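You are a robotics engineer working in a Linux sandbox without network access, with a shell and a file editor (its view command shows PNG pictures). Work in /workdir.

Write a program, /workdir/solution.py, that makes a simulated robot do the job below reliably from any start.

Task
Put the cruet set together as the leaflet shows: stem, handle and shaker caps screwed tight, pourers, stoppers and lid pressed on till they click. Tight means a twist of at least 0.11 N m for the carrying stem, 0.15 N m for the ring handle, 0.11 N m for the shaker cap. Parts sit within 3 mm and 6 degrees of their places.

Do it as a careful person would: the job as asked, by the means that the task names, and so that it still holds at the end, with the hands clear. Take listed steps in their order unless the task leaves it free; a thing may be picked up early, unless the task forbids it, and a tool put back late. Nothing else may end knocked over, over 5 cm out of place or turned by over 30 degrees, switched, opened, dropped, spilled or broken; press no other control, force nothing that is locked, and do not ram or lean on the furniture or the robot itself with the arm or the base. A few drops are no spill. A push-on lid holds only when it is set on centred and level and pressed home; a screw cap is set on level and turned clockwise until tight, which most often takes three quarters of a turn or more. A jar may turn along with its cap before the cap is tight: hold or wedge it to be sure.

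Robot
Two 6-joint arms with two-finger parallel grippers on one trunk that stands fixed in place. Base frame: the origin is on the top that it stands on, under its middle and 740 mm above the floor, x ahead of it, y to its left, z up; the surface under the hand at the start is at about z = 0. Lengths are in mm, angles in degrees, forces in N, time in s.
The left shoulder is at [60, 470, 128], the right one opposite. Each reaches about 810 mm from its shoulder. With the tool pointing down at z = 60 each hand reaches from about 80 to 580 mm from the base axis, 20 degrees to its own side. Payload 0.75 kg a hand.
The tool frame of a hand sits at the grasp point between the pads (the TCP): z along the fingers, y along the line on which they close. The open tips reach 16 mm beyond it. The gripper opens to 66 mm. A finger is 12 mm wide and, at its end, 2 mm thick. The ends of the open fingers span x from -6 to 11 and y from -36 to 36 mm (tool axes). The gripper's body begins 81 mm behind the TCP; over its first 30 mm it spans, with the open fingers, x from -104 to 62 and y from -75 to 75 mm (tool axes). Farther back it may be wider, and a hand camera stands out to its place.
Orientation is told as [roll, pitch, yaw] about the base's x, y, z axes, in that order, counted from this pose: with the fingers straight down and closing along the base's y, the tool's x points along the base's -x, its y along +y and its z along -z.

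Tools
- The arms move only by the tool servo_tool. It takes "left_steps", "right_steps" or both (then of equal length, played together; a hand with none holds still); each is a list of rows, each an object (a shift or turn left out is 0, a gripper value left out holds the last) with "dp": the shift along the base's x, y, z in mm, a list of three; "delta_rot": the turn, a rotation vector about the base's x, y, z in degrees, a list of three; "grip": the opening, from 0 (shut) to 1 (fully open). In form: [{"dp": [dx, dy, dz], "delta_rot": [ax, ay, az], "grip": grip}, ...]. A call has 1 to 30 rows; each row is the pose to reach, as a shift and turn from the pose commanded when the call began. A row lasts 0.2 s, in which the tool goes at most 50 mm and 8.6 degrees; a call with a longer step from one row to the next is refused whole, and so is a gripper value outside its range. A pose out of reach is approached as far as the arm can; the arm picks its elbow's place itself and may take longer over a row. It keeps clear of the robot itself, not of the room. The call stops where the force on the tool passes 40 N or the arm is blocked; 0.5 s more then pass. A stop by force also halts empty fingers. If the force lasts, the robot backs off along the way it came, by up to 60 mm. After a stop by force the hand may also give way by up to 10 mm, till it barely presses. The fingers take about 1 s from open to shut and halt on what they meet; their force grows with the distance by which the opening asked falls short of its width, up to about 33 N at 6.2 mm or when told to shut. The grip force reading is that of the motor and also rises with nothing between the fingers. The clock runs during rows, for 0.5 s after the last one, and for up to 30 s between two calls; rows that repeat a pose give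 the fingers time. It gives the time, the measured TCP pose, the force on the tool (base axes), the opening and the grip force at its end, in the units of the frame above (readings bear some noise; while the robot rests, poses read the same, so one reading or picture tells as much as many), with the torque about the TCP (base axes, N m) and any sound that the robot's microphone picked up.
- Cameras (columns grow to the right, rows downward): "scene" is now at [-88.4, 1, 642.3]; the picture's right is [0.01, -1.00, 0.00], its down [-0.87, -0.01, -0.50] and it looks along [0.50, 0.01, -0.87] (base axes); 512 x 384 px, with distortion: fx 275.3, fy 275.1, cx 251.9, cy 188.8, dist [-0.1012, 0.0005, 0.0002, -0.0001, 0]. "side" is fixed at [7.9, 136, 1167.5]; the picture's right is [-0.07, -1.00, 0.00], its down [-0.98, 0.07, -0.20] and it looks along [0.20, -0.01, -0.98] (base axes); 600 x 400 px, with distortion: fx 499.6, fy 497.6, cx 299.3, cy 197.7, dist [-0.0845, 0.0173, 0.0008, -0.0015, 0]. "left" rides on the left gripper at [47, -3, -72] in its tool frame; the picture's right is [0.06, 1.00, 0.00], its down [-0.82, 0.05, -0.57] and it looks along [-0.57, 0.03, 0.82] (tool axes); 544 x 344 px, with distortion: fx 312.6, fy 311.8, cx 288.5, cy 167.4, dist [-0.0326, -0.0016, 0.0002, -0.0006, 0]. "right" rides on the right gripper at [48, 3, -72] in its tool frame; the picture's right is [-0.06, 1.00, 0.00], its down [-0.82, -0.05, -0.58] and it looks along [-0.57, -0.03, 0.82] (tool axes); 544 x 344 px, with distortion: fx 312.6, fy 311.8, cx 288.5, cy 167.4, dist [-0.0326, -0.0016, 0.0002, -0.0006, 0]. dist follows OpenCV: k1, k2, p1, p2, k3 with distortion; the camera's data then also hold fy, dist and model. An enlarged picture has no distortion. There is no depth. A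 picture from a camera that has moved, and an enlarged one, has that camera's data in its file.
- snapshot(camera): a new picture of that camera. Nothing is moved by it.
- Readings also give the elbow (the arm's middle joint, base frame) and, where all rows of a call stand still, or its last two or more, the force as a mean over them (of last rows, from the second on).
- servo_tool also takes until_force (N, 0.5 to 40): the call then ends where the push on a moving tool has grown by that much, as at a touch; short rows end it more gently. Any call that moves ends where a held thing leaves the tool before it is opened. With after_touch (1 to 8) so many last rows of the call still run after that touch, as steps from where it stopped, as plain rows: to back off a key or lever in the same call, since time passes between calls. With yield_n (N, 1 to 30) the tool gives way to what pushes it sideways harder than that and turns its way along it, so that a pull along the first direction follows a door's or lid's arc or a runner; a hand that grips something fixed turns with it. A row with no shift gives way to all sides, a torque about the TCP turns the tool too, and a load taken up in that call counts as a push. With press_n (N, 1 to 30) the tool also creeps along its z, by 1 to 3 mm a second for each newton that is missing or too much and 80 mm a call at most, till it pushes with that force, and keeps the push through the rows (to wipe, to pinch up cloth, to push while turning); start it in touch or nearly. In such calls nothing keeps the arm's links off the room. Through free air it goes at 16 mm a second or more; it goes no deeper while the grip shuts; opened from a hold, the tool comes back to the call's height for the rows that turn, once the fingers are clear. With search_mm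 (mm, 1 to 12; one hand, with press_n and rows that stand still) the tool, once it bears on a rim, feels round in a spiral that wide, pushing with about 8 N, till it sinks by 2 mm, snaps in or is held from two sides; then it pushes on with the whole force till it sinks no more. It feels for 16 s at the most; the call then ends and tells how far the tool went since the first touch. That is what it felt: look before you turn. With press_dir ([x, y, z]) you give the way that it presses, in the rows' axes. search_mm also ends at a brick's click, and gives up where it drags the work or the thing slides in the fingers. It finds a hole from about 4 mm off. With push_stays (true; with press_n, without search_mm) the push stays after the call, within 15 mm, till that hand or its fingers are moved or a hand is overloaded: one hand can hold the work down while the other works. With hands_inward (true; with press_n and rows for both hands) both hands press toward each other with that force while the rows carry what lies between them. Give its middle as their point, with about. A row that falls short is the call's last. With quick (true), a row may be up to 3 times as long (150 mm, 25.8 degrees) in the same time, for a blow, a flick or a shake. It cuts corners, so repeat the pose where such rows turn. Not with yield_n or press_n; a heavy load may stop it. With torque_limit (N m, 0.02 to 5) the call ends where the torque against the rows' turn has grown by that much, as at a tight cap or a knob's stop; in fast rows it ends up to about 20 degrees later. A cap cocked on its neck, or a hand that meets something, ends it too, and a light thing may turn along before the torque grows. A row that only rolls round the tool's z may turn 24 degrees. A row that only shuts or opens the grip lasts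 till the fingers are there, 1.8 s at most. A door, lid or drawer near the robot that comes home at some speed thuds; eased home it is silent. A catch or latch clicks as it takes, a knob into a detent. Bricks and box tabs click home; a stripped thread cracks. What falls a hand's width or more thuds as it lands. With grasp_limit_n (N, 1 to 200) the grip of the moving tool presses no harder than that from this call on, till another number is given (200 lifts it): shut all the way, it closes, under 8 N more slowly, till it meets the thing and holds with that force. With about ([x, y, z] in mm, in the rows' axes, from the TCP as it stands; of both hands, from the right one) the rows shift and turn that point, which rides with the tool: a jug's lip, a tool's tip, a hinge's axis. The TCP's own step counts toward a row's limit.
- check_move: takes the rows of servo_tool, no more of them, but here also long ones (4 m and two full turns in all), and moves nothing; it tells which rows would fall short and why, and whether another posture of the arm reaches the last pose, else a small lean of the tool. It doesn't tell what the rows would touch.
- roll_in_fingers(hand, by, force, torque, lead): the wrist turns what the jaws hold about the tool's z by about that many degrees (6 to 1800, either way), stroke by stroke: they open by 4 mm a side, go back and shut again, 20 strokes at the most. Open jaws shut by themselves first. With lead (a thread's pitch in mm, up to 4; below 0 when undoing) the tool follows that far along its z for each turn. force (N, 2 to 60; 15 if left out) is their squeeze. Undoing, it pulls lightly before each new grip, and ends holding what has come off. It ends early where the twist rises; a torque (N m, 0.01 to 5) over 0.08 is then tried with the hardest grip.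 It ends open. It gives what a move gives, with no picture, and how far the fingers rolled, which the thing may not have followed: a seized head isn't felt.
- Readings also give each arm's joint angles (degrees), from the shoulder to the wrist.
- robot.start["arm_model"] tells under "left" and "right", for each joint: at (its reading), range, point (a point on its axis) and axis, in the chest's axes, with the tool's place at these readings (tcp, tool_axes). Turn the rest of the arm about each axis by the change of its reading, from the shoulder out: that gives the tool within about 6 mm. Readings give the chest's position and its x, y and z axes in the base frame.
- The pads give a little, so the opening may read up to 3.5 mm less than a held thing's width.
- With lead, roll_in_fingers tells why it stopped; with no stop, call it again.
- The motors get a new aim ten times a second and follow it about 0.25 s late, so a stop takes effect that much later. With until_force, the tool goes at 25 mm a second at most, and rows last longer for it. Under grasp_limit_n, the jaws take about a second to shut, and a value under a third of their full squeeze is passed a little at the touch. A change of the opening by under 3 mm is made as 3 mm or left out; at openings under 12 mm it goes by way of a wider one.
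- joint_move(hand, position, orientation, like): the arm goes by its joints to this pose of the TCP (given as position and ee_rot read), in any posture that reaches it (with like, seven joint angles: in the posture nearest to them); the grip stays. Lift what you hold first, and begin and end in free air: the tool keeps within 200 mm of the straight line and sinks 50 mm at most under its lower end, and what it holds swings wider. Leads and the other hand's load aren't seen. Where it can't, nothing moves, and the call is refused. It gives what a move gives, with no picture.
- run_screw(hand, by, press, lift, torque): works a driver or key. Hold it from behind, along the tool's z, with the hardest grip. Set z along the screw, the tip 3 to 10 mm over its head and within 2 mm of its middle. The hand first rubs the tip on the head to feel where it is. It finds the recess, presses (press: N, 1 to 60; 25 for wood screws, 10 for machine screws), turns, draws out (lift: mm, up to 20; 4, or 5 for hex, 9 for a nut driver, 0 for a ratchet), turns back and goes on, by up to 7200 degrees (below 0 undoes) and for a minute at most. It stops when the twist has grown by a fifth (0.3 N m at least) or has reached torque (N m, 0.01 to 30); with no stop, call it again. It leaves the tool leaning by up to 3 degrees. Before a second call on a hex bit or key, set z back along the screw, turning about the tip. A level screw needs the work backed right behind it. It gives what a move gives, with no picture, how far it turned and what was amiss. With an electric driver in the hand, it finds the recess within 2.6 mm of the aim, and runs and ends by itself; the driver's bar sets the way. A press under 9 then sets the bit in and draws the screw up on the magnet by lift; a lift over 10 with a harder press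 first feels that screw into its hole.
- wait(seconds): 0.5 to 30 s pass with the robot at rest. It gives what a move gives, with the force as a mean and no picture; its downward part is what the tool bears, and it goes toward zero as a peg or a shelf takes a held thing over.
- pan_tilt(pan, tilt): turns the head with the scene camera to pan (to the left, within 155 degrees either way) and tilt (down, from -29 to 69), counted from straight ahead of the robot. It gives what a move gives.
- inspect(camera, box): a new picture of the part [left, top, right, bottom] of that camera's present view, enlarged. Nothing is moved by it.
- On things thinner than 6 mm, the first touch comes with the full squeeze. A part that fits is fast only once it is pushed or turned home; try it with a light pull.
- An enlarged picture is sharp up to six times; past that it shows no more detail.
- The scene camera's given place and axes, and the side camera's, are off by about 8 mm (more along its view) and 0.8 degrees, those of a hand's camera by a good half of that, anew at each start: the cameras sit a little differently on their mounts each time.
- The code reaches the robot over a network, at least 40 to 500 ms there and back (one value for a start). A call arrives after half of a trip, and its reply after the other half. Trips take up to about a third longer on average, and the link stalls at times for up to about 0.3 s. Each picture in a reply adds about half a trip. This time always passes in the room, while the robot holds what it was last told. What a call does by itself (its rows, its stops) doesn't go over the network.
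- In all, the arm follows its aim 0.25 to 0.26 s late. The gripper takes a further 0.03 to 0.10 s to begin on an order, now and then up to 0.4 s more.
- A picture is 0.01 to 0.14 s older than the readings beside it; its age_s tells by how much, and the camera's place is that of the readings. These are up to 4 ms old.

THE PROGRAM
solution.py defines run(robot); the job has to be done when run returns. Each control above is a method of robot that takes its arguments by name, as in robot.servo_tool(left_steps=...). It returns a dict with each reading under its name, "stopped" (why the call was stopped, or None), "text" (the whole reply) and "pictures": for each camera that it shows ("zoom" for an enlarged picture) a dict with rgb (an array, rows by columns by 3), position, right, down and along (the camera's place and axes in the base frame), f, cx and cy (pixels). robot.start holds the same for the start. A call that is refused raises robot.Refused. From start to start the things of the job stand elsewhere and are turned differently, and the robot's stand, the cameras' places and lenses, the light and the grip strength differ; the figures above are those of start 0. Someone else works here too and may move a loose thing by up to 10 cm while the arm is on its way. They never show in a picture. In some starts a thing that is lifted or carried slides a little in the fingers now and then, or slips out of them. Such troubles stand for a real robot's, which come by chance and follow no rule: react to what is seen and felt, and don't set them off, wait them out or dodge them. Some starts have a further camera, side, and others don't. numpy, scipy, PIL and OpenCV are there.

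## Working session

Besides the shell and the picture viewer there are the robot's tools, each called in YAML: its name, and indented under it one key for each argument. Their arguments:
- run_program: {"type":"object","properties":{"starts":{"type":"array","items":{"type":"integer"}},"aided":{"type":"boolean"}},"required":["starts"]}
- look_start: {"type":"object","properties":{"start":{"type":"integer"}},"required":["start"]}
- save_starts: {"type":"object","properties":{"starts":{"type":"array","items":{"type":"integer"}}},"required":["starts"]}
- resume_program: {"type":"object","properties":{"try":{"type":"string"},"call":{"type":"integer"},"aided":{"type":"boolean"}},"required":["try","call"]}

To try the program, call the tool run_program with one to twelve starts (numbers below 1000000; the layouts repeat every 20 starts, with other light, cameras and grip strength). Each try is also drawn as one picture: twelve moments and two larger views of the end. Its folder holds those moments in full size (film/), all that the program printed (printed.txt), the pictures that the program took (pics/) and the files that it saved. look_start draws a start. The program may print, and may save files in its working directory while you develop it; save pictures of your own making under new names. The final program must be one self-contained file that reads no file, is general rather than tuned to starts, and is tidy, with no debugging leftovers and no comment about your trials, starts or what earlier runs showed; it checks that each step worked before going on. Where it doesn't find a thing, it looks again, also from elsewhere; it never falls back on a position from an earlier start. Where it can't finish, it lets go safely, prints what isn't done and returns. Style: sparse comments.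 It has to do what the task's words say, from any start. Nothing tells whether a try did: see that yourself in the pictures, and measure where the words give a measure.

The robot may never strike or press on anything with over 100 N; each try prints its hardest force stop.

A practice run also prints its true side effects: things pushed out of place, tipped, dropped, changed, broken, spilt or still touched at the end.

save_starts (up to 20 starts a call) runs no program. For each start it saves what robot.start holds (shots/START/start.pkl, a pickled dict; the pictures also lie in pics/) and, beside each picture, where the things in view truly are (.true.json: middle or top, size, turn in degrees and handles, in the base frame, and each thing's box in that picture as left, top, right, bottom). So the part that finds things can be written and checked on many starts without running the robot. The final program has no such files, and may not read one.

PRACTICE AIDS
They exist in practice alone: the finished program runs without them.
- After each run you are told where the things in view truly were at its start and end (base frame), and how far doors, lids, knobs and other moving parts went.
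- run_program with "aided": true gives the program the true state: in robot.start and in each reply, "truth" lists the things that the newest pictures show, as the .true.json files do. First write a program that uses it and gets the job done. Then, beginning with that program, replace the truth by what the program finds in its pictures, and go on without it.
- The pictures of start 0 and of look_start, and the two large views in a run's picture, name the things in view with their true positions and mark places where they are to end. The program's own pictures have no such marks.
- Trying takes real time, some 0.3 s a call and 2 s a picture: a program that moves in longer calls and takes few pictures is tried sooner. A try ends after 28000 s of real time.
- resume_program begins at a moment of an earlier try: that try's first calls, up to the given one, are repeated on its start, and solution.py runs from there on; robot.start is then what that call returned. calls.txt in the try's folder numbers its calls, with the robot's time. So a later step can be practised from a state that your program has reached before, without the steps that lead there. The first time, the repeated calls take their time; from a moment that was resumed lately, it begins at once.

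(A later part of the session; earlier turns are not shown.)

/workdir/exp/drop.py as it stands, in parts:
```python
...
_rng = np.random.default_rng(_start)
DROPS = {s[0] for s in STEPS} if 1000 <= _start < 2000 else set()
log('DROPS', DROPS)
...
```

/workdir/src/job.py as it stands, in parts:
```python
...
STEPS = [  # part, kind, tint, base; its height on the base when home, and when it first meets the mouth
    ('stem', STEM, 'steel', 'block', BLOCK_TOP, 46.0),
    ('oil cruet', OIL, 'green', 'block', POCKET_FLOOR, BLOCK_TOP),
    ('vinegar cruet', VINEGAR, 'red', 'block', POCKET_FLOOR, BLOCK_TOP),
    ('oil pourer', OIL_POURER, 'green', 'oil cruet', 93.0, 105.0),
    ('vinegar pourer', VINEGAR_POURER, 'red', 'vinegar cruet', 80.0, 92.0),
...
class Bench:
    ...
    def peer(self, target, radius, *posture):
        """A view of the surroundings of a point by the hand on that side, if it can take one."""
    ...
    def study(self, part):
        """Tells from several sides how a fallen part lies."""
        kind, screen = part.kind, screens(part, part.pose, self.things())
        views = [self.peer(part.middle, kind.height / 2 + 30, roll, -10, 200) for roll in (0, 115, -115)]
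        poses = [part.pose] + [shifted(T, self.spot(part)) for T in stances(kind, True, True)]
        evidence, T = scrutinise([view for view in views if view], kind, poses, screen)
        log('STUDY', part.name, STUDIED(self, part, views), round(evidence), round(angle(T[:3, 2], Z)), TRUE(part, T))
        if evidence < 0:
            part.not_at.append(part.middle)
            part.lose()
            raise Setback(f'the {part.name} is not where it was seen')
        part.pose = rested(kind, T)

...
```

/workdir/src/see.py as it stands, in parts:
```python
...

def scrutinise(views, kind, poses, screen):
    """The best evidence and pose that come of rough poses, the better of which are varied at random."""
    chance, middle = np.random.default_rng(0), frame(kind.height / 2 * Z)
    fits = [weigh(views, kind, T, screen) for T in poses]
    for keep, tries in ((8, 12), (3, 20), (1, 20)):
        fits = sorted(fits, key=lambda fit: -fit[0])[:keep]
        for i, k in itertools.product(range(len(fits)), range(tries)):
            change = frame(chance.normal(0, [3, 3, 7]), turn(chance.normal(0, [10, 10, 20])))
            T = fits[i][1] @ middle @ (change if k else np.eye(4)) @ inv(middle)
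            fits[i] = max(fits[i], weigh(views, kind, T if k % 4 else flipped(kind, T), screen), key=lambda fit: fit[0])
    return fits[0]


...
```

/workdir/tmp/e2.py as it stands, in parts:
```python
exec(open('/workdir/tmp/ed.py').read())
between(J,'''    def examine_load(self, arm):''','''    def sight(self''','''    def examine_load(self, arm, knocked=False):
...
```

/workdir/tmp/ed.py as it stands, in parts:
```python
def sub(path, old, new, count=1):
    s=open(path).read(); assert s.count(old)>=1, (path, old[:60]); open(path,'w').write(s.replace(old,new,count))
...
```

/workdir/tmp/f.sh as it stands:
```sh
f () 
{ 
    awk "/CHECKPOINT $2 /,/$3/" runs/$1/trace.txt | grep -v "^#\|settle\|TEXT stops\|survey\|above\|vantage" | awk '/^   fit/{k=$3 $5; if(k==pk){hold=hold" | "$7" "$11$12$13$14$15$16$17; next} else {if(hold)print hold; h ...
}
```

View /workdir/tmp/a.png

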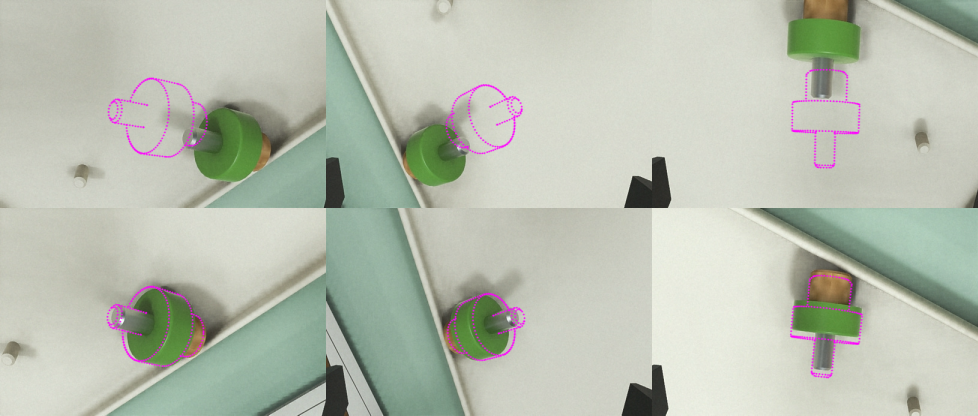

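```bash
cd /workdir; python3 - <<'E'
exec(open('/workdir/tmp/ed.py').read())
sub(J,"""        views = [self.peer(part.middle, kind.height / 2 + 30, roll, -10, 200) for roll in (0, 115, -115)]
""","""        views = [self.peer(part.middle, kind.height / 2 + 30, roll, -10, 200) for roll in (0, 115, -115)]
        views = [view for view in views if view]
""")
sub(J,"scrutinise([view for view in views if view], kind, poses, screen)","scrutinise(views, kind, poses, screen)")
sub(J,"""        if evidence < 0:
            part.not_at.append(part.middle)
""","""        if evidence < 15 * len(views):
            part.not_at += [part.middle] * bool(evidence < 0)
""")
sub('/workdir/exp/drop.py',"DROPS = {s[0] for s in STEPS} if 1000 <= _start < 2000 else set()",
"""_hard = ['stem', 'salt shaker', 'pepper shaker', 'salt cap', 'pepper cap', 'pot', 'lid', 'ring']
DROPS = {*map(str, _rng.choice(_hard, 3, replace=False)), str(_rng.choice([s[0] for s in STEPS if s[0] not in _hard]))} if 1000 <= _start < 2000 else set()""")
E
grep -n "STUDIED" -A8 src/devhook.py | head -20; python3 build.py src/devhook.py; (K=0 python3 - < tmp/m.py > tmp/m0.txt 2>&1 &) ; K=1 python3 - < tmp/m.py > tmp/m1.txt 2>&1; sleep 20; tail -12 tmp/m0.txt tmp/m1.txt | cut -c1-160
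```

```text
68:def STUDIED(job, part, views):
69-    pickle.dump(dict(views=[dict(jpg=_jpg(v.rgb), f=v.f, centre=v.centre, camera=v.camera, covered=cv2.imencode('.png', v.covered)[1]) for v in views if v], truth=SPY[0].truth, name=part.name,
70-                     things=[(t.name, _kinds(t.kind.shapes)[0], t.pose) for t in job.things()]), open(f'fits/t{SPY[0].n:04d}.pkl', 'wb'))
71-    return f'call {SPY[0].n} views {[int(bool(v)) for v in views]}'
72-ALIAS = {'stem': 'carrying stem', 'pot': 'toothpick pot', 'lid': 'toothpick lid', 'ring': 'ring handle', 'block': 'cruet block', 'salt cap': 'shaker cap', 'pepper cap': 'shaker cap'}
73-def _true(thing, T):
74-    T = thing.pose if T is None else T
75-    c = SPY[0].truth.get(ALIAS.get(thing.name, thing.name))
76-    if not c or T is None: return None, None
2149 linestail: option used in invalid context -- 1
```

```bash
cd /workdir; cat tmp/m0.txt tmp/m1.txt | cut -c1-140 | tail -24; python3 build.py src/devhook.py exp/drop.py
```

```text
0 None t=990 calls=547 pics=227 cpu=13 salt shaker(l,30) 9; SCREW salt cap 7.0 r lean -8 [170]; SCREW pepper cap 7.5 r lean -8 [170]
2 None t=1008 calls=561 pics=232 cpu=27 oil pourer(l,90) 13 ends VIA [417. 222.] (direct 28.5); vinegar stopper(r,88) 9; SCREW salt cap 7.8 
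4 None t=976 calls=552 pics=234 cpu=10 SCREW salt cap 7.4 l lean -8 [170]; SCREW pepper cap 6.9 r lean -8 [200]; ring(r,15) 8; SCREW ring 15
6 None t=952 calls=528 pics=226 cpu=10 SCREW salt cap 7.5 l lean -8 [160]; SCREW pepper cap 6.7 r lean -8 [200]
8 None t=1013 calls=548 pics=226 cpu=13 vinegar stopper(r,93) 9; SCREW salt cap 7.4 r lean 8 [170]; SCREW pepper cap 7.0 r lean 8 [180]
10 None t=1029 calls=548 pics=231 cpu=16 vinegar pourer(r,73) 8; vinegar stopper(r,83) 12; salt shaker(l,15) 14  VIA [200. 180.] (direct 15.
12 None t=953 calls=527 pics=226 cpu=10 SCREW salt cap 7.2 l lean -8 [170]; SCREW pepper cap 6.8 r lean -8 [200]
14 None t=976 calls=535 pics=225 cpu=34 oil pourer(l,68) 8; vinegar pourer(r,63) 14; salt shaker(l,30) 9; SCREW salt cap 7.4 r lean -8 [160]
16 None t=1050 calls=576 pics=235 cpu=37 oil stopper(l,90) 13 ends VIA [298. 389.] (direct 98.7); vinegar stopper(r,90) 10  VIA [ 338. -349.
18 None t=1019 calls=551 pics=231 cpu=15 vinegar pourer(r,63) 12; SCREW salt cap 7.3 r lean -8 [170]; SCREW pepper cap 7.4 r lean -8 [180]; 
1 None t=967 calls=535 pics=226 cpu=10 vinegar stopper(r,83) 13; SCREW salt cap 7.4 l lean -8 [170]; SCREW pepper cap 6.7 r lean -8 [200]
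3 None t=1029 calls=546 pics=230 cpu=15 vinegar pourer(r,68) 11; vinegar stopper(r,83) 12; salt shaker(l,15) 14  VIA [200. 180.] (direct 15.
5 None t=1032 calls=560 pics=228 cpu=13 oil stopper(l,88) 12; SCREW salt cap 7.1 r lean -8 [170]; SCREW pepper cap 7.7 r lean -8 [160]
7 None t=965 calls=528 pics=225 cpu=10 vinegar pourer(r,73) 8; vinegar stopper(r,78) 7; SCREW salt cap 7.5 l lean -8 [170]; SCREW pepper cap
9 None t=1015 calls=563 pics=235 cpu=22 vinegar pourer(r,90) 9  VIA [ 246. -168.] (direct 15.1); salt shaker(l,0) 15  VIA [200. 120.] (direc
11 None t=1015 calls=557 pics=231 cpu=17 vinegar stopper(r,90) 10  VIA [ 318. -349.] (direct 14.0); SCREW salt cap 7.4 l lean -8 [170]; SCRE
13 None t=1046 calls=586 pics=240 cpu=41 oil pourer(l,90) 13 ends VIA [297. 382.] (direct 45.9); vinegar stopper(r,90) 10  VIA [ 198. -111.]
15 None t=1072 calls=581 pics=240 cpu=37 oil pourer(l,90) 16  VIA [389. 376.] (direct 19.7); vinegar stopper(r,93) 10; pepper shaker(r,5) 10
17 None t=965 calls=534 pics=225 cpu=9 SCREW salt cap 7.7 l lean -8 [160]; SCREW pepper cap 6.7 r lean -8 [210]
19 None t=957 calls=533 pics=226 cpu=10 SCREW salt cap 7.5 l lean -8 [170]; SCREW pepper cap 6.6 r lean -8 [200]
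2185 lines
```

run_program:
  starts: [1022,1024,1025,1027,1028,1031,1033,1034,1035,1038]
  aided: true

```text
start 1022: the program ran to its end; ended at 2353 s after 1225 calls; force stops 6, the hardest at 56 N; side effects: none; picture: runs/032_start1022/film.png
truly, at the start (base frame, mm): cruet block middle [350.0, -39.0, 23.0], turned -152.0 degrees; oil cruet middle [466.0, 252.0, 57.0], turned -91.0 degrees; vinegar cruet middle [455.0, -345.0, 50.0], turned -90.0 degrees; salt shaker middle [307.0, 269.0, 35.0], turned -91.0 degrees; pepper shaker middle [295.0, -360.0, 35.0], turned -90.0 degrees; toothpick pot middle [305.0, 147.0, 39.0], turned -91.0 degrees; carrying stem middle [480.0, 147.0, 69.0], turned -91.0 degrees; ring handle middle [470.0, -245.0, 34.0], turned -90.0 degrees; oil pourer middle [361.0, 276.0, 17.0], turned -141.0 degrees; oil stopper middle [420.0, 181.0, 12.0], turned 107.0 degrees; vinegar pourer middle [375.0, -360.0, 24.0], turned -90.0 degrees; vinegar stopper middle [427.0, -278.0, 12.0], turned 34.0 degrees; shaker cap middle [306.0, 209.0, 11.0], turned -91.0 degrees; shaker cap middle [295.0, -300.0, 11.0], turned -90.0 degrees; toothpick lid middle [295.0, -238.0, 14.0], turned -90.0 degrees; parts tray middle [391.0, 208.0, 9.0], turned -91.0 degrees
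truly, at the end (base frame, mm): cruet block middle [350.0, -39.0, 23.0], turned -154.0 degrees; oil cruet middle [422.0, -44.0, 66.0], turned -93.0 degrees; vinegar cruet middle [311.0, -99.0, 59.0], turned 5.0 degrees; salt shaker middle [395.0, 20.0, 44.0], turned -155.0 degrees; pepper shaker middle [275.0, -165.0, 17.0], turned 64.0 degrees; toothpick pot middle [335.0, -9.0, 48.0], turned -15.0 degrees; carrying stem middle [366.0, -71.0, 100.0], turned 142.0 degrees; ring handle middle [366.0, -71.0, 185.0], turned -154.0 degrees; oil pourer middle [422.0, -44.0, 125.0], turned 128.0 degrees; oil stopper middle [422.0, -44.0, 140.0], turned 62.0 degrees; vinegar pourer middle [311.0, -99.0, 112.0], turned 23.0 degrees; vinegar stopper middle [311.0, -99.0, 127.0], turned -180.0 degrees; shaker cap middle [395.0, 20.0, 72.0], turned 115.0 degrees; shaker cap middle [294.0, -300.0, 11.0], turned -90.0 degrees; toothpick lid middle [335.0, -9.0, 85.0], turned 73.0 degrees; parts tray middle [379.0, -300.0, 9.0], turned -90.0 degrees
Setback: the stem has slipped out of the fingers
Setback: the vinegar pourer has slipped out of the fingers
Setback: the pepper shaker has slipped out of the fingers
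Setback: the pepper shaker has slipped out of the fingers
Setback: the right hand was stopped
Setback: the fingers do not get down to the pepper shaker
Setback: the right hand was stopped
Setback: the right hand was stopped
Setback: the right hand was stopped
Setback: the right hand was stopped
Setback: the right hand was stopped
Setback: the pot has slipped out of the fingers
Not done: pepper shaker, pepper cap

start 1024: the program ran to its end; ended at 2391 s after 1113 calls; force stops 0; side effects: none; picture: runs/032_start1024/film.png
truly, at the start (base frame, mm): cruet block middle [329.0, -15.0, 23.0], turned -87.0 degrees; oil cruet middle [417.0, 246.0, 57.0], turned 73.0 degrees; vinegar cruet middle [416.0, -290.0, 50.0], turned -90.0 degrees; salt shaker middle [255.0, 305.0, 35.0], turned -90.0 degrees; pepper shaker middle [256.0, -304.0, 35.0], turned -90.0 degrees; toothpick pot middle [255.0, 183.0, 39.0], turned -90.0 degrees; carrying stem middle [430.0, 185.0, 69.0], turned -90.0 degrees; ring handle middle [431.0, -190.0, 34.0], turned -90.0 degrees; oil pourer middle [304.0, 290.0, 17.0], turned -129.0 degrees; oil stopper middle [335.0, 245.0, 15.0], turned -90.0 degrees; vinegar pourer middle [336.0, -304.0, 24.0], turned -90.0 degrees; vinegar stopper middle [336.0, -244.0, 15.0], turned -90.0 degrees; shaker cap middle [255.0, 245.0, 11.0], turned -90.0 degrees; shaker cap middle [256.0, -244.0, 11.0], turned -90.0 degrees; toothpick lid middle [256.0, -182.0, 14.0], turned -90.0 degrees; parts tray middle [341.0, -244.0, 9.0], turned -90.0 degrees
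truly, at the end (base frame, mm): cruet block middle [329.0, -14.0, 23.0], turned -87.0 degrees; oil cruet middle [362.0, 51.0, 66.0], turned 44.0 degrees; vinegar cruet middle [368.0, -75.0, 59.0], turned 170.0 degrees; salt shaker middle [293.0, 50.0, 44.0], turned 91.0 degrees; pepper shaker middle [300.0, -82.0, 44.0], turned -89.0 degrees; toothpick pot middle [296.0, -16.0, 48.0], turned 137.0 degrees; carrying stem middle [365.0, -12.0, 100.0], turned -149.0 degrees; ring handle middle [365.0, -12.0, 185.0], turned -90.0 degrees; oil pourer middle [362.0, 51.0, 125.0], turned -93.0 degrees; oil stopper middle [362.0, 51.0, 140.0], turned -143.0 degrees; vinegar pourer middle [368.0, -75.0, 112.0], turned -133.0 degrees; vinegar stopper middle [368.0, -75.0, 127.0], turned 63.0 degrees; shaker cap middle [293.0, 50.0, 72.0], turned 138.0 degrees; shaker cap middle [300.0, -82.0, 72.0], turned -84.0 degrees; toothpick lid middle [296.0, -16.0, 85.0], turned -41.0 degrees; parts tray middle [338.0, -246.0, 9.0], turned -90.0 degrees
Setback: the oil pourer has slipped out of the fingers
Setback: the pepper shaker has slipped out of the fingers
Setback: the salt cap has slipped out of the fingers
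Setback: the ring has slipped out of the fingers
The cruet set is put together.

start 1025: the program ran to its end; ended at 2157 s after 1101 calls; force stops 0; side effects: none; picture: runs/032_start1025/film.png
truly, at the start (base frame, mm): cruet block middle [273.0, -30.0, 23.0], turned 9.0 degrees; oil cruet middle [355.0, 245.0, 57.0], turned -90.0 degrees; vinegar cruet middle [349.0, -342.0, 50.0], turned -91.0 degrees; salt shaker middle [195.0, 260.0, 35.0], turned -90.0 degrees; pepper shaker middle [189.0, -356.0, 35.0], turned -91.0 degrees; toothpick pot middle [195.0, 138.0, 39.0], turned -90.0 degrees; carrying stem middle [370.0, 140.0, 69.0], turned -90.0 degrees; ring handle middle [365.0, -243.0, 34.0], turned -91.0 degrees; oil pourer middle [275.0, 260.0, 24.0], turned -90.0 degrees; oil stopper middle [281.0, 186.0, 12.0], turned 100.0 degrees; vinegar pourer middle [269.0, -357.0, 24.0], turned -91.0 degrees; vinegar stopper middle [292.0, -305.0, 12.0], turned -110.0 degrees; shaker cap middle [195.0, 200.0, 11.0], turned -90.0 degrees; shaker cap middle [190.0, -296.0, 11.0], turned -91.0 degrees; toothpick lid middle [190.0, -234.0, 14.0], turned -91.0 degrees; parts tray middle [275.0, -297.0, 9.0], turned -91.0 degrees
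truly, at the end (base frame, mm): cruet block middle [272.0, -28.0, 23.0], turned 9.0 degrees; oil cruet middle [205.0, -2.0, 66.0], turned 122.0 degrees; vinegar cruet middle [329.0, 17.0, 59.0], turned 170.0 degrees; salt shaker middle [212.0, -70.0, 44.0], turned 96.0 degrees; pepper shaker middle [343.0, -50.0, 44.0], turned 96.0 degrees; toothpick pot middle [277.0, -59.0, 48.0], turned -115.0 degrees; carrying stem middle [267.0, 8.0, 100.0], turned -158.0 degrees; ring handle middle [267.0, 8.0, 185.0], turned 8.0 degrees; oil pourer middle [205.0, -2.0, 125.0], turned 144.0 degrees; oil stopper middle [205.0, -2.0, 140.0], turned 159.0 degrees; vinegar pourer middle [329.0, 17.0, 112.0], turned -159.0 degrees; vinegar stopper middle [329.0, 17.0, 127.0], turned -66.0 degrees; shaker cap middle [212.0, -70.0, 72.0], turned 81.0 degrees; shaker cap middle [343.0, -50.0, 72.0], turned -10.0 degrees; toothpick lid middle [277.0, -59.0, 86.0], turned -127.0 degrees; parts tray middle [274.0, -296.0, 9.0], turned -91.0 degrees
Setback: the oil cruet has slipped out of the fingers
Setback: the pepper shaker is not where it was seen
Setback: the pepper cap has slipped out of the fingers
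Setback: the pot has slipped out of the fingers
Setback: the ring has slipped out of the fingers
The cruet set is put together.

start 1027: the program ran to its end; ended at 2078 s after 1082 calls; force stops 0; side effects: none; picture: runs/032_start1027/film.png
truly, at the start (base frame, mm): cruet block middle [278.0, -53.0, 23.0], turned -72.0 degrees; oil cruet middle [356.0, 247.0, 57.0], turned -100.0 degrees; vinegar cruet middle [365.0, -357.0, 50.0], turned -89.0 degrees; salt shaker middle [200.0, 289.0, 35.0], turned -100.0 degrees; pepper shaker middle [205.0, -374.0, 35.0], turned -89.0 degrees; toothpick pot middle [180.0, 169.0, 39.0], turned -100.0 degrees; carrying stem middle [353.0, 141.0, 69.0], turned -100.0 degrees; ring handle middle [379.0, -257.0, 34.0], turned -89.0 degrees; oil pourer middle [299.0, 192.0, 17.0], turned 173.0 degrees; oil stopper middle [241.0, 193.0, 12.0], turned -25.0 degrees; vinegar pourer middle [307.0, -342.0, 17.0], turned 80.0 degrees; vinegar stopper middle [250.0, -300.0, 12.0], turned -58.0 degrees; shaker cap middle [190.0, 230.0, 11.0], turned -100.0 degrees; shaker cap middle [204.0, -314.0, 11.0], turned -89.0 degrees; toothpick lid middle [204.0, -252.0, 14.0], turned -89.0 degrees; parts tray middle [289.0, -313.0, 9.0], turned -89.0 degrees
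truly, at the end (base frame, mm): cruet block middle [278.0, -53.0, 23.0], turned -72.0 degrees; oil cruet middle [293.0, 17.0, 66.0], turned -87.0 degrees; vinegar cruet middle [331.0, -102.0, 59.0], turned 170.0 degrees; salt shaker middle [226.0, -1.0, 44.0], turned -164.0 degrees; pepper shaker middle [267.0, -126.0, 44.0], turned 106.0 degrees; toothpick pot middle [246.0, -64.0, 48.0], turned 69.0 degrees; carrying stem middle [312.0, -42.0, 100.0], turned 60.0 degrees; ring handle middle [375.0, -196.0, 22.0], turned -90.0 degrees; oil pourer middle [293.0, 17.0, 125.0], turned 18.0 degrees; oil stopper middle [293.0, 17.0, 140.0], turned 77.0 degrees; vinegar pourer middle [331.0, -102.0, 112.0], turned -86.0 degrees; vinegar stopper middle [331.0, -102.0, 127.0], turned -85.0 degrees; shaker cap middle [226.0, -1.0, 72.0], turned -134.0 degrees; shaker cap middle [267.0, -126.0, 72.0], turned -29.0 degrees; toothpick lid middle [247.0, -64.0, 86.0], turned 64.0 degrees; parts tray middle [289.0, -314.0, 9.0], turned -90.0 degrees
Setback: the stem has slipped out of the fingers
Setback: the vinegar pourer has slipped out of the fingers
Setback: the salt cap has slipped out of the fingers
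Setback: the ring has slipped out of the fingers
Setback: the ring is not between the fingers
Setback: the fingers do not get down to the ring
Setback: the fingers do not get down to the ring
Setback: the fingers do not get down to the ring
Setback: the fingers do not get down to the ring
Setback: the fingers do not get down to the ring
Setback: the fingers do not get down to the ring
Setback: the fingers do not get down to the ring
Not done: ring

start 1028: the program ran to its end; ended at 2035 s after 1135 calls; force stops 0; side effects: none; picture: runs/032_start1028/film.png
truly, at the start (base frame, mm): cruet block middle [235.0, -77.0, 23.0], turned 174.0 degrees; oil cruet middle [355.0, 245.0, 57.0], turned -90.0 degrees; vinegar cruet middle [362.0, -346.0, 50.0], turned -92.0 degrees; salt shaker middle [195.0, 260.0, 35.0], turned -90.0 degrees; pepper shaker middle [202.0, -357.0, 35.0], turned -92.0 degrees; toothpick pot middle [195.0, 138.0, 39.0], turned -90.0 degrees; carrying stem middle [370.0, 140.0, 69.0], turned -90.0 degrees; ring handle middle [380.0, -247.0, 34.0], turned -92.0 degrees; oil pourer middle [275.0, 260.0, 24.0], turned -90.0 degrees; oil stopper middle [279.0, 172.0, 12.0], turned 175.0 degrees; vinegar pourer middle [260.0, -316.0, 17.0], turned 12.0 degrees; vinegar stopper middle [308.0, -292.0, 12.0], turned -6.0 degrees; shaker cap middle [195.0, 200.0, 11.0], turned -90.0 degrees; shaker cap middle [204.0, -297.0, 11.0], turned -92.0 degrees; toothpick lid middle [205.0, -235.0, 14.0], turned -92.0 degrees; parts tray middle [289.0, -299.0, 9.0], turned -92.0 degrees
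truly, at the end (base frame, mm): cruet block middle [235.0, -78.0, 23.0], turned 174.0 degrees; oil cruet middle [294.0, -121.0, 66.0], turned -102.0 degrees; vinegar cruet middle [169.0, -107.0, 59.0], turned -31.0 degrees; salt shaker middle [304.0, -52.0, 44.0], turned 82.0 degrees; pepper shaker middle [173.0, -38.0, 44.0], turned -8.0 degrees; toothpick pot middle [238.0, -45.0, 48.0], turned 34.0 degrees; carrying stem middle [231.0, -114.0, 100.0], turned 174.0 degrees; ring handle middle [231.0, -114.0, 185.0], turned 178.0 degrees; oil pourer middle [294.0, -121.0, 125.0], turned -5.0 degrees; oil stopper middle [294.0, -121.0, 140.0], turned -67.0 degrees; vinegar pourer middle [169.0, -107.0, 112.0], turned 126.0 degrees; vinegar stopper middle [169.0, -107.0, 127.0], turned -26.0 degrees; shaker cap middle [304.0, -52.0, 72.0], turned 84.0 degrees; shaker cap middle [173.0, -38.0, 72.0], turned -144.0 degrees; toothpick lid middle [238.0, -45.0, 85.0], turned 37.0 degrees; parts tray middle [288.0, -300.0, 9.0], turned -92.0 degrees
Setback: the oil stopper has slipped out of the fingers
Setback: the salt cap has slipped out of the fingers
Setback: the salt cap is not where it was seen
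Setback: the pot has slipped out of the fingers
Setback: the ring has slipped out of the fingers
The cruet set is put together.

start 1031: the program ran to its end; ended at 2024 s after 1178 calls; force stops 0; side effects: none; picture: runs/032_start1031/film.png
truly, at the start (base frame, mm): cruet block middle [241.0, -49.0, 23.0], turned -114.0 degrees; oil cruet middle [342.0, 220.0, 57.0], turned 9.0 degrees; vinegar cruet middle [355.0, -345.0, 50.0], turned -90.0 degrees; salt shaker middle [195.0, 260.0, 35.0], turned -90.0 degrees; pepper shaker middle [195.0, -360.0, 35.0], turned -90.0 degrees; toothpick pot middle [195.0, 138.0, 39.0], turned -90.0 degrees; carrying stem middle [370.0, 140.0, 69.0], turned -90.0 degrees; ring handle middle [370.0, -245.0, 34.0], turned -90.0 degrees; oil pourer middle [275.0, 260.0, 24.0], turned -90.0 degrees; oil stopper middle [249.0, 182.0, 12.0], turned 13.0 degrees; vinegar pourer middle [251.0, -348.0, 17.0], turned -104.0 degrees; vinegar stopper middle [301.0, -278.0, 12.0], turned -127.0 degrees; shaker cap middle [195.0, 200.0, 11.0], turned -90.0 degrees; shaker cap middle [195.0, -300.0, 11.0], turned -90.0 degrees; toothpick lid middle [195.0, -238.0, 14.0], turned -90.0 degrees; parts tray middle [280.0, -300.0, 9.0], turned -90.0 degrees
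truly, at the end (base frame, mm): cruet block middle [241.0, -48.0, 23.0], turned -114.0 degrees; oil cruet middle [299.0, -5.0, 66.0], turned -26.0 degrees; vinegar cruet middle [249.0, -120.0, 59.0], turned 131.0 degrees; salt shaker middle [237.0, 25.0, 44.0], turned 64.0 degrees; pepper shaker middle [185.0, -95.0, 44.0], turned 64.0 degrees; toothpick pot middle [211.0, -35.0, 48.0], turned 129.0 degrees; carrying stem middle [274.0, -63.0, 100.0], turned -161.0 degrees; ring handle middle [274.0, -63.0, 185.0], turned -115.0 degrees; oil pourer middle [299.0, -5.0, 125.0], turned 171.0 degrees; oil stopper middle [299.0, -5.0, 140.0], turned 60.0 degrees; vinegar pourer middle [249.0, -120.0, 112.0], turned -71.0 degrees; vinegar stopper middle [249.0, -120.0, 127.0], turned -100.0 degrees; shaker cap middle [237.0, 25.0, 72.0], turned -160.0 degrees; shaker cap middle [185.0, -95.0, 72.0], turned 153.0 degrees; toothpick lid middle [211.0, -35.0, 85.0], turned -46.0 degrees; parts tray middle [282.0, -298.0, 9.0], turned -91.0 degrees
Setback: the vinegar pourer has slipped out of the fingers
Setback: the vinegar pourer is not where it was seen
Setback: the pepper cap has slipped out of the fingers
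Setback: the pot has slipped out of the fingers
Setback: the lid has slipped out of the fingers
The cruet set is put together.

start 1033: the program ran to its end; ended at 2286 s after 1216 calls; force stops 0; side effects: none; picture: runs/032_start1033/film.png
truly, at the start (base frame, mm): cruet block middle [325.0, 0.0, 23.0], turned -29.0 degrees; oil cruet middle [405.0, 295.0, 57.0], turned -90.0 degrees; vinegar cruet middle [405.0, -295.0, 50.0], turned -90.0 degrees; salt shaker middle [245.0, 310.0, 35.0], turned -90.0 degrees; pepper shaker middle [245.0, -310.0, 35.0], turned -90.0 degrees; toothpick pot middle [245.0, 188.0, 39.0], turned -90.0 degrees; carrying stem middle [420.0, 190.0, 69.0], turned -90.0 degrees; ring handle middle [420.0, -195.0, 34.0], turned -90.0 degrees; oil pourer middle [298.0, 314.0, 17.0], turned -122.0 degrees; oil stopper middle [385.0, 239.0, 12.0], turned -94.0 degrees; vinegar pourer middle [325.0, -310.0, 24.0], turned -90.0 degrees; vinegar stopper middle [364.0, -219.0, 12.0], turned 3.0 degrees; shaker cap middle [245.0, 250.0, 11.0], turned -90.0 degrees; shaker cap middle [245.0, -250.0, 11.0], turned -90.0 degrees; toothpick lid middle [245.0, -188.0, 14.0], turned -90.0 degrees; parts tray middle [330.0, -250.0, 9.0], turned -90.0 degrees
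truly, at the end (base frame, mm): cruet block middle [323.0, 6.0, 23.0], turned -26.0 degrees; oil cruet middle [281.0, 66.0, 66.0], turned 39.0 degrees; vinegar cruet middle [396.0, 12.0, 59.0], turned 94.0 degrees; salt shaker middle [249.0, 5.0, 44.0], turned 152.0 degrees; pepper shaker middle [368.0, -52.0, 44.0], turned -118.0 degrees; toothpick pot middle [308.0, -23.0, 48.0], turned -45.0 degrees; carrying stem middle [339.0, 39.0, 100.0], turned -152.0 degrees; ring handle middle [294.0, -71.0, 28.0], turned 152.0 degrees; oil pourer middle [281.0, 66.0, 125.0], turned 23.0 degrees; oil stopper middle [281.0, 66.0, 140.0], turned 68.0 degrees; vinegar pourer middle [396.0, 12.0, 112.0], turned -116.0 degrees; vinegar stopper middle [396.0, 12.0, 127.0], turned 72.0 degrees; shaker cap middle [249.0, 5.0, 72.0], turned -28.0 degrees; shaker cap middle [368.0, -52.0, 72.0], turned 61.0 degrees; toothpick lid middle [308.0, -23.0, 85.0], turned -27.0 degrees; parts tray middle [329.0, 250.0, 9.0], turned -90.0 degrees
Setback: the oil pourer is not where it was seen
Setback: the oil pourer is not where it was seen
Setback: the vinegar stopper has slipped out of the fingers
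Setback: the salt cap has slipped out of the fingers
Setback: the pot has slipped out of the fingers
Setback: the ring has slipped out of the fingers
Setback: neither arm can bring the ring to its place
Setback: neither arm can bring the ring to its place
Setback: neither arm can bring the ring to its place
Setback: neither arm can bring the ring to its place
Setback: neither arm can bring the ring to its place
Setback: neither arm can bring the ring to its place
Setback: neither arm can bring the ring to its place
Setback: neither arm can bring the ring to its place
Not done: ring

start 1034: the program ran to its end; ended at 2120 s after 1202 calls; force stops 0; side effects: none; picture: runs/032_start1034/film.png
truly, at the start (base frame, mm): cruet block middle [286.0, -49.0, 23.0], turned -24.0 degrees; oil cruet middle [402.0, 235.0, 57.0], turned -90.0 degrees; vinegar cruet middle [405.0, -345.0, 50.0], turned -90.0 degrees; salt shaker middle [242.0, 249.0, 35.0], turned -90.0 degrees; pepper shaker middle [245.0, -360.0, 35.0], turned -90.0 degrees; toothpick pot middle [243.0, 127.0, 39.0], turned -90.0 degrees; carrying stem middle [418.0, 130.0, 69.0], turned -90.0 degrees; ring handle middle [420.0, -245.0, 34.0], turned -90.0 degrees; oil pourer middle [342.0, 236.0, 17.0], turned 14.0 degrees; oil stopper middle [290.0, 238.0, 12.0], turned 110.0 degrees; vinegar pourer middle [297.0, -384.0, 17.0], turned -148.0 degrees; vinegar stopper middle [301.0, -308.0, 12.0], turned -103.0 degrees; shaker cap middle [242.0, 189.0, 11.0], turned -90.0 degrees; shaker cap middle [245.0, -300.0, 11.0], turned -90.0 degrees; toothpick lid middle [245.0, -238.0, 14.0], turned -90.0 degrees; parts tray middle [327.0, 189.0, 9.0], turned -90.0 degrees
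truly, at the end (base frame, mm): cruet block middle [286.0, -49.0, 23.0], turned -25.0 degrees; oil cruet middle [244.0, 9.0, 66.0], turned 60.0 degrees; vinegar cruet middle [358.0, -42.0, 59.0], turned 131.0 degrees; salt shaker middle [213.0, -51.0, 44.0], turned 63.0 degrees; pepper shaker middle [333.0, -106.0, 44.0], turned 153.0 degrees; toothpick pot middle [273.0, -79.0, 48.0], turned -86.0 degrees; carrying stem middle [301.0, -16.0, 100.0], turned -163.0 degrees; ring handle middle [301.0, -16.0, 185.0], turned -25.0 degrees; oil pourer middle [244.0, 9.0, 125.0], turned 35.0 degrees; oil stopper middle [244.0, 9.0, 140.0], turned -36.0 degrees; vinegar pourer middle [358.0, -42.0, 112.0], turned -153.0 degrees; vinegar stopper middle [358.0, -42.0, 127.0], turned -84.0 degrees; shaker cap middle [213.0, -51.0, 72.0], turned -48.0 degrees; shaker cap middle [333.0, -106.0, 72.0], turned 63.0 degrees; toothpick lid middle [273.0, -79.0, 85.0], turned 90.0 degrees; parts tray middle [330.0, -299.0, 9.0], turned -90.0 degrees
Setback: the oil cruet has slipped out of the fingers
Setback: the salt cap has slipped out of the fingers
Setback: the lid has slipped out of the fingers
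Setback: the ring has slipped out of the fingers
The cruet set is put together.

start 1035: the program ran to its end; ended at 2301 s after 1228 calls; force stops 0; side effects: none; picture: runs/032_start1035/film.png
truly, at the start (base frame, mm): cruet block middle [325.0, 56.0, 23.0], turned 161.0 degrees; oil cruet middle [403.0, 305.0, 57.0], turned 42.0 degrees; vinegar cruet middle [397.0, -249.0, 50.0], turned -96.0 degrees; salt shaker middle [245.0, 360.0, 35.0], turned -90.0 degrees; pepper shaker middle [236.0, -246.0, 35.0], turned -96.0 degrees; toothpick pot middle [245.0, 238.0, 39.0], turned -90.0 degrees; carrying stem middle [420.0, 240.0, 69.0], turned -90.0 degrees; ring handle middle [423.0, -151.0, 34.0], turned -96.0 degrees; oil pourer middle [298.0, 379.0, 17.0], turned 116.0 degrees; oil stopper middle [326.0, 271.0, 12.0], turned -21.0 degrees; vinegar pourer middle [315.0, -255.0, 24.0], turned -96.0 degrees; vinegar stopper middle [320.0, -215.0, 12.0], turned 18.0 degrees; shaker cap middle [245.0, 300.0, 11.0], turned -90.0 degrees; shaker cap middle [243.0, -186.0, 11.0], turned -96.0 degrees; toothpick lid middle [249.0, -125.0, 14.0], turned -96.0 degrees; parts tray middle [327.0, -196.0, 9.0], turned -96.0 degrees
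truly, at the end (base frame, mm): cruet block middle [325.0, 56.0, 23.0], turned 161.0 degrees; oil cruet middle [374.0, 1.0, 66.0], turned 20.0 degrees; vinegar cruet middle [254.0, 42.0, 59.0], turned 51.0 degrees; salt shaker middle [398.0, 66.0, 44.0], turned 160.0 degrees; pepper shaker middle [273.0, 108.0, 44.0], turned -21.0 degrees; toothpick pot middle [335.0, 87.0, 48.0], turned 2.0 degrees; carrying stem middle [313.0, 22.0, 100.0], turned -170.0 degrees; ring handle middle [313.0, 22.0, 185.0], turned 161.0 degrees; oil pourer middle [374.0, 1.0, 125.0], turned 41.0 degrees; oil stopper middle [374.0, 1.0, 140.0], turned 177.0 degrees; vinegar pourer middle [254.0, 42.0, 112.0], turned -58.0 degrees; vinegar stopper middle [254.0, 42.0, 127.0], turned -165.0 degrees; shaker cap middle [398.0, 66.0, 72.0], turned -136.0 degrees; shaker cap middle [273.0, 108.0, 72.0], turned 146.0 degrees; toothpick lid middle [335.0, 87.0, 85.0], turned 134.0 degrees; parts tray middle [329.0, 301.0, 9.0], turned -90.0 degrees
Setback: the oil stopper has slipped out of the fingers
Setback: the salt shaker has slipped out of the fingers
Setback: the pepper shaker has slipped out of the fingers
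Setback: the lid has slipped out of the fingers
The cruet set is put together.

start 1038: the program ran to its end; ended at 2463 s after 1146 calls; force stops 0; side effects: none; picture: runs/032_start1038/film.png
truly, at the start (base frame, mm): cruet block middle [296.0, -20.0, 23.0], turned -10.0 degrees; oil cruet middle [406.0, 245.0, 57.0], turned -89.0 degrees; vinegar cruet middle [402.0, -316.0, 50.0], turned -86.0 degrees; salt shaker middle [246.0, 257.0, 35.0], turned -89.0 degrees; pepper shaker middle [243.0, -344.0, 35.0], turned -86.0 degrees; toothpick pot middle [248.0, 135.0, 39.0], turned -89.0 degrees; carrying stem middle [423.0, 140.0, 69.0], turned -89.0 degrees; ring handle middle [409.0, -216.0, 34.0], turned -86.0 degrees; oil pourer middle [349.0, 236.0, 17.0], turned -90.0 degrees; oil stopper middle [356.0, 172.0, 12.0], turned -147.0 degrees; vinegar pourer middle [304.0, -320.0, 17.0], turned 100.0 degrees; vinegar stopper middle [344.0, -298.0, 12.0], turned -143.0 degrees; shaker cap middle [247.0, 197.0, 11.0], turned -89.0 degrees; shaker cap middle [239.0, -284.0, 11.0], turned -86.0 degrees; toothpick lid middle [234.0, -222.0, 14.0], turned -86.0 degrees; parts tray middle [332.0, 198.0, 9.0], turned -89.0 degrees
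truly, at the end (base frame, mm): cruet block middle [296.0, -19.0, 23.0], turned -10.0 degrees; oil cruet middle [240.0, 28.0, 66.0], turned 58.0 degrees; vinegar cruet middle [365.0, 6.0, 59.0], turned 121.0 degrees; salt shaker middle [225.0, -39.0, 44.0], turned 78.0 degrees; pepper shaker middle [355.0, -63.0, 44.0], turned 78.0 degrees; toothpick pot middle [290.0, -50.0, 48.0], turned -68.0 degrees; carrying stem middle [302.0, 17.0, 100.0], turned -144.0 degrees; ring handle middle [302.0, 17.0, 185.0], turned -9.0 degrees; oil pourer middle [240.0, 28.0, 125.0], turned 14.0 degrees; oil stopper middle [240.0, 28.0, 140.0], turned 173.0 degrees; vinegar pourer middle [365.0, 6.0, 112.0], turned -108.0 degrees; vinegar stopper middle [365.0, 6.0, 127.0], turned -87.0 degrees; shaker cap middle [225.0, -39.0, 72.0], turned 150.0 degrees; shaker cap middle [355.0, -63.0, 72.0], turned 82.0 degrees; toothpick lid middle [290.0, -50.0, 85.0], turned 174.0 degrees; parts tray middle [320.0, -281.0, 9.0], turned -86.0 degrees
Setback: the oil pourer has slipped out of the fingers
Setback: the pepper shaker has slipped out of the fingers
Setback: the fingers do not get down to the pepper shaker
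Setback: the salt cap has slipped out of the fingers
Setback: the lid has slipped out of the fingers
The cruet set is put together.
```

```bash
cd /workdir; . tmp/f.sh; f 032_start1022 pepper_shaker 'CHECKPOINT salt_cap' 210 | grep -v 'seek\|survey\|SURVEY' | head -60
```

```text
CHECKPOINT pepper_shaker call 594 t 1048.4
CHOOSE pepper shaker right 1.0 1.0 15 [ 301.6 -361.3   58.3    0.     0.    15. ]  False
   fit 161 SHAKER call 604 share 0.75 n 279 moved [-4.6  1.9 -0.5 -0.1  0.   0.2] at [ 292.3 -359.4    3.2]
   found [-4.5  2.  -0.5  0.   0.   0.2] <pepper shaker 293,-359 z4-66 y-90 t0 err [-0.6 -0.3 -0.8]>
   fit 162 SHAKER call 610 share 0.64 n 289 moved [ 0.5 -0.1  0.3 -0.1 -0.1 -0.4] at [ 292.3 -358.8    3.5] | 0.64 [0.5-0.10.3-0.1-0.1-0.4] | 0.65 [0.5-0.20.3-0.3-0.2-0.3]
   fit 165 SHAKER call 612 share 0.55 n 289 moved [-0.   0.   0.2 -0.  -0.  -0. ] at [ 293.6 -358.4   32.4] | 0.55 [-0.0.0.2-0.-0.-0.] | 0.55 [-0.-0.20.2-0.2-0.0.]
     TEXT heard: thud
DROP pepper shaker 7 [ 320.3 -309.9  181.1]
SETBACK the pepper shaker has slipped out of the fingers
STUDY pepper shaker call 632 views [1, 1, 1] 176 91 <pepper shaker 362,-326 z4-38 y-61 t90 err [ 0.3 -0.4 -1.8]>
CHOOSE pepper shaker right 13.0 18.4 85 [ 375.3 -319.3   31.2   28.5    0.     6.1]  (array([ 225.4, -157.7,   17. ]), array([-0.8,  0.6,  0. ]))
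   fit 168 SHAKER call 635 share 0.85 n 174 moved [ 0.5 -0.1 -0.2 -0.2  0.3  0.3] at [ 335.5 -341.3   19.6]
   ends [np.float64(50.47081354555411), np.float64(40.259098468240595)]
   found [ 0.5 -0.1 -0.2 -0.2  0.3  0.3] <pepper shaker 362,-326 z4-38 y-61 t90 err [ 0.7 -0.3 -2.2]>
   fit 169 SHAKER call 642 share 0.87 n 138 moved [ 0.   0.1  0.8  0.2 -0.4 -0. ] at [ 335.3 -340.7   20.1] | 0.87 [0.0.10.80.2-0.4-0. | 0.87 [-0.0.10.70.2-0.8-0.]
   fit 172 SHAKER call 644 share 0.87 n 138 moved [-0.2 -0.1  0.3  0.1 -0.2 -0. ] at [ 335.3 -341.9   47.4] | 0.87 [-0.2-0.10.30.1-0.2-0.] | 0.87 [-0.3-0.20.20.2-0.4-0.]
   fit 175 SHAKER call 646 share 0.87 n 141 moved [-0.  0. -0.  0.  0.  0.] at [ 225.6 -157.1   45.3] | 0.87 [-0.0.-0.0.0.0.]at | 0.87 [0.0.-0.0.2-0.0.1]
CHOOSE pepper shaker right 3.5 3.5 53 [ 185.  -129.6   27.8  -34.8    0.   -37. ]  False
   fit 178 SHAKER call 654 share 0.61 n 226 moved [ 1.2 -0.1 -0.2 -1.1 -2.  -1. ] at [ 226.7 -157.8   16.8]
   ends [np.float64(44.87932684922465), np.float64(-15.99911119196761)]
   found [ 1.2 -0.1 -0.2 -1.3 -1.9 -1. ] <pepper shaker 201,-140 z0-34 y55 t90 err [ 0.6  0.4 -1.4]>
   fit 179 SHAKER call 661 share 0.53 n 304 moved [ 2.1 -2.   0.5  1.   0.7 -0.5] at [ 229.4 -159.7   17.4] | 0.53 [2.1-2.0.51.0.7-0.5] | 0.70 [1.3-1.2-0.21.52.5-0.2]
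   fit 182 SHAKER call 663 share 0.67 n 331 moved [ 0.4 -0.1 -0.  -0.1 -0.1  0.1] at [ 229.  -157.5   45.6] | 0.67 [0.4-0.1-0.-0.1-0.10.1] | 0.67 [0.4-0.10.-0.40.10.1]
     TEXT stopped in row 11 (right hand): the held thing left the tool; the commanded pose is now the measured one
SETBACK the pepper shaker has slipped out of the fingers
STUDY pepper shaker call 681 views [1, 1, 1] 253 90 <pepper shaker 273,-165 z0-34 y57 t90 err [ 3.2 -2.9 -3.3]>
CHOOSE pepper shaker right 71.2 71.2 53 [ 291.4 -177.9   24.5  146.7    0.   -37.1]  False
   fit 185 SHAKER call 685 share 0.64 n 332 moved [-3.5  4.3  1.8  0.1 -1.5  0. ] at [ 246.8 -146.6   15.6]
   ends [np.float64(70.7349068514722), np.float64(10.049001474592739)]
   found [-3.5  4.3  1.8 -0.7 -1.   0. ] <pepper shaker 273,-165 z0-34 y57 t90 err [-0.3  1.4 -0.9]>
SETBACK the right hand was stopped
STUDY pepper shaker call 707 views [1, 1, 1] 249 90 <pepper shaker 274,-164 z0-34 y58 t90 err [ 2.6 -3.  -3. ]>
CHOOSE pepper shaker right 82.3 82.3 43 [ 293.7 -177.6   23.5  148.     0.   -47.1]  False
   fit 186 SHAKER call 710 share 0.65 n 354 moved [-4.3  4.4  2.6  0.3 -0.6  0. ] at [ 246.1 -146.2   16.7]
   ends [np.float64(102.32446476951465), np.float64(34.64756271346343)]
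   found [-4.3  4.4  2.6 -0.2 -0.3  0. ] <pepper shaker 274,-164 z0-34 y58 t90 err [-1.6  1.4 -0.2]>
SETBACK the fingers do not get down to the pepper shaker
STUDY pepper shaker call 731 views [1, 1, 1] 231 90 <pepper shaker 274,-164 z0-34 y58 t90 err [ 2.6 -2.8 -2.9]>
CHOOSE pepper shaker right 82.1 85.6 53 [ 292.1 -176.5   24.8  148.     0.   -37.2]  (array([ 200., -140.,    0.]), array([0., 0., 1.]))
   fit 187 SHAKER call 734 share 0.67 n 309 moved [-3.4  3.9  1.5 -0.  -1.5  0. ] at [ 246.9 -146.5   15.7]
   ends [np.float64(72.75087034332904), np.float64(5.673343660613801)]
   found [-3.4  3.9  1.5 -0.7 -1.1  0. ] <pepper shaker 274,-164 z0-34 y58 t90 err [-0.8  1.1 -0.8]>
SETBACK the right hand was stopped
STUDY pepper shaker call 756 views [1, 1, 1] 253 90 <pepper shaker 274,-163 z0-34 y60 t90 err [ 3.2 -3.1 -2.7]>
CHOOSE pepper shaker right 94.3 94.3 48 [ 293.7 -175.8   24.4  149.6    0.   -42.1]  False
   fit 188 SHAKER call 759 share 0.65 n 274 moved [-3.8  4.3  1.5 -0.1 -1.2 -0. ] at [ 246.6 -146.1   15.8]
   ends [np.float64(63.15815719259539), np.float64(-0.8978472439031842)]
   found [-3.8  4.3  1.5 -0.6 -0.9 -0. ] <pepper shaker 274,-163 z0-34 y60 t90 err [-0.6  1.2 -0.6]>
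SETBACK the right hand was stopped
STUDY pepper shaker call 781 views [1, 1, 1] 273 90 <pepper shaker 275,-164 z0-34 y64 t90 err [ 3.1 -3.1 -2.7]>
CHOOSE pepper shaker right 110.3 110.3 48 [ 295.3 -175.6   24.4  153.6    0.   -42.1]  False
   fit 189 SHAKER call 785 share 0.64 n 300 moved [-3.9  4.   1.5 -0.  -1.3  0. ] at [ 246.4 -149.3   15.9]
   ends [np.float64(68.2764909222033), np.float64(4.705473105086626)]
   found [-3.9  4.   1.5 -0.5 -1.   0. ] <pepper shaker 275,-164 z0-34 y64 t90 err [-0.8  1.  -0.6]>
SETBACK the right hand was stopped
STUDY pepper shaker call 807 views [1, 1, 1] 271 90 <pepper shaker 275,-164 z0-34 y64 t90 err [ 2.9 -3.  -2.9]>
CHOOSE pepper shaker right 128.7 128.7 48 [ 295.1 -175.4   24.3  153.8    0.   -42.2]  False
   fit 190 SHAKER call 811 share 0.65 n 303 moved [-4.1  3.9  1.7 -0.1 -1.2  0. ] at [ 246.  -149.4   15.9]
   ends [np.float64(68.76394229327786), np.float64(4.675836762221007)]
   found [-4.1  3.9  1.7 -0.5 -1.   0. ] <pepper shaker 275,-164 z0-34 y64 t90 err [-1.2  1.  -0.5]>
```

```bash
cd /workdir; . tmp/f.sh; f 032_start1027 ring 'ZZZ' 210 | grep -v 'seek\|survey\|SURVEY\|^   fit' | head -30;  f 032_start1033 ring 'ZZZ' 210 | grep -v 'seek\|survey\|SURVEY\|^   fit' | head -12; ls runs/032_start1027/fits/t* runs/032_start1033/fits/t* | tail -30 | xargs -n1 basename | xargs
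```

```text
CHECKPOINT ring call 857 t 1449.4
CHOOSE ring right 2.4 2.4 0 [ 380.5 -255.1   25.    91.3    0.     0. ]  False
   options [(0.66, 1), (0.33, 1), (0.25, 1), (0.23, 1), (0.18, 1)]
   found [ 0.3  0.1 -0.   0.   0.  -0.7] <ring 378,-258 z4-64 y-89 t0 err [2.8 1.5 0. ]>
     TEXT heard: thud
DROP ring 9 [ 358.1 -131.5  194. ]
SETBACK the ring has slipped out of the fingers
STUDY ring call 896 views [1, 1, 1] 56 152 <ring 377,-195 z-2-47 y-94 t86 err [1.6 4.3 5.7]>
CHOOSE ring right 19.4 inf 135 [ 378.4 -198.4   59.   -90.4    0.1  -17.3]  (array([ 150.2, -140. ,   10.4]), array([ 1. ,  0. , -0.1]))
   ends [np.float64(1.355038714412818), np.float64(32.043561093869414)]
   found [  2.   29.6 -54.6 178.5  -3.9   3.4] <ring 377,-195 z-2-47 y-94 t86 err [1.9 6.7 4.5]>
CHOOSE ring right 8.4 8.4 0 [ 379.3 -185.6   17.6  -92.1    2.    26.3]  False
   options [(0.33, -96), (0.28, -96), (0.27, -96), (0.26, -96), (0.25, -96)]
   ends [np.float64(12.648265714098557), np.float64(11.55479520914429)]
   found [ 0.2  2.8 -3.1 -2.   0.2  2.3] <ring 377,-195 z-2-47 y-94 t86 err [ 2.8 10.4  1.8]>
SETBACK the ring is not between the fingers
STUDY ring call 925 views [1, 1, 1] 165 10 <ring 374,-195 z-2-47 y-90 t86 err [ 1.8  6.3 -6.6]>
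CHOOSE ring right 290.2 290.2 0 [ 375.8 -194.     6.7  -89.8    0.     0. ]  False
   options [(0.54, 1), (0.29, 1), (0.23, 1), (0.23, 1), (0.21, 1)]
   ends [np.float64(35.472780870215814), np.float64(6.691645954377906)]
   found [ 0.8  6.   1.9  0.   0.  -0.2] <ring 374,-195 z-2-47 y-90 t86 err [ 2.6  8.4 -4.4]>
SETBACK the fingers do not get down to the ring
STUDY ring call 949 views [1, 1, 1] 154 0 <ring 374,-195 z-2-47 y-90 t86 err [ 1.8  7.8 -6.3]>
CHOOSE ring right 297.7 297.7 0 [ 375.8 -188.6    6.6  -89.9    0.     0. ]  False
   options [(0.56, 1), (0.27, 1), (0.23, 1), (0.22, 1), (0.21, 1)]
   ends [np.float64(34.31068801188216), np.float64(6.337177706002442)]
   found [ 0.9 -0.2  1.1  0.   0.   0. ] <ring 374,-195 z-2-47 y-90 t86 err [ 2.7  7.7 -5.2]>
SETBACK the fingers do not get down to the ring
STUDY ring call 973 views [1, 1, 1] 159 30 <ring 374,-195 z-2-47 y-90 t86 err [ 1.9  4.3 -5. ]>
CHOOSE ring right 119.8 119.8 30 [ 375.9 -202.9   10.8  -89.9   -0.1    0.3]  False
CHECKPOINT ring call 1079 t 1789.8
CHOOSE ring right 12.5 34.2 0 [ 421.2 -194.6   24.9   90.     0.     0. ]  (array([ 200., -100.,    0.]), array([0., 0., 1.]))
   options [(0.72, 1), (0.35, 1), (0.3, 1), (0.25, 1), (0.2, 1)]
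   found [ 0.4  1.   0.1  0.   0.  -0.8] <ring 419,-196 z4-64 y-90 t0 err [2.6 0.9 0.1]>
DROP ring 7 [ 231.  -103.8   67.4]
SETBACK the ring has slipped out of the fingers
STUDY ring call 1117 views [1, 1, 1] 232 153 <ring 294,-71 z-4-60 y152 t153 err [-0.2  0.1  0.2]>
SETBACK neither arm can bring the ring to its place
STUDY ring call 1131 views [1, 1, 1] 223 153 <ring 294,-71 z-4-60 y152 t153 err [0.1 0.4 0.2]>
SETBACK neither arm can bring the ring to its place
STUDY ring call 1145 views [1, 1, 1] 242 153 <ring 294,-71 z-4-60 y152 t153 err [-0.2  0.4  0.4]>
SETBACK neither arm can bring the ring to its place
t0087.pkl t0339.pkl t0595.pkl t0896.pkl t0925.pkl t0949.pkl t0973.pkl t1000.pkl t1024.pkl t1048.pkl t1072.pkl t0344.pkl t0364.pkl t0573.pkl t0768.pkl t0986.pkl t1117.pkl t1131.pkl t1145.pkl t1159.pkl t1173.pkl t1187.pkl t1201.pkl t1215.pkl
```

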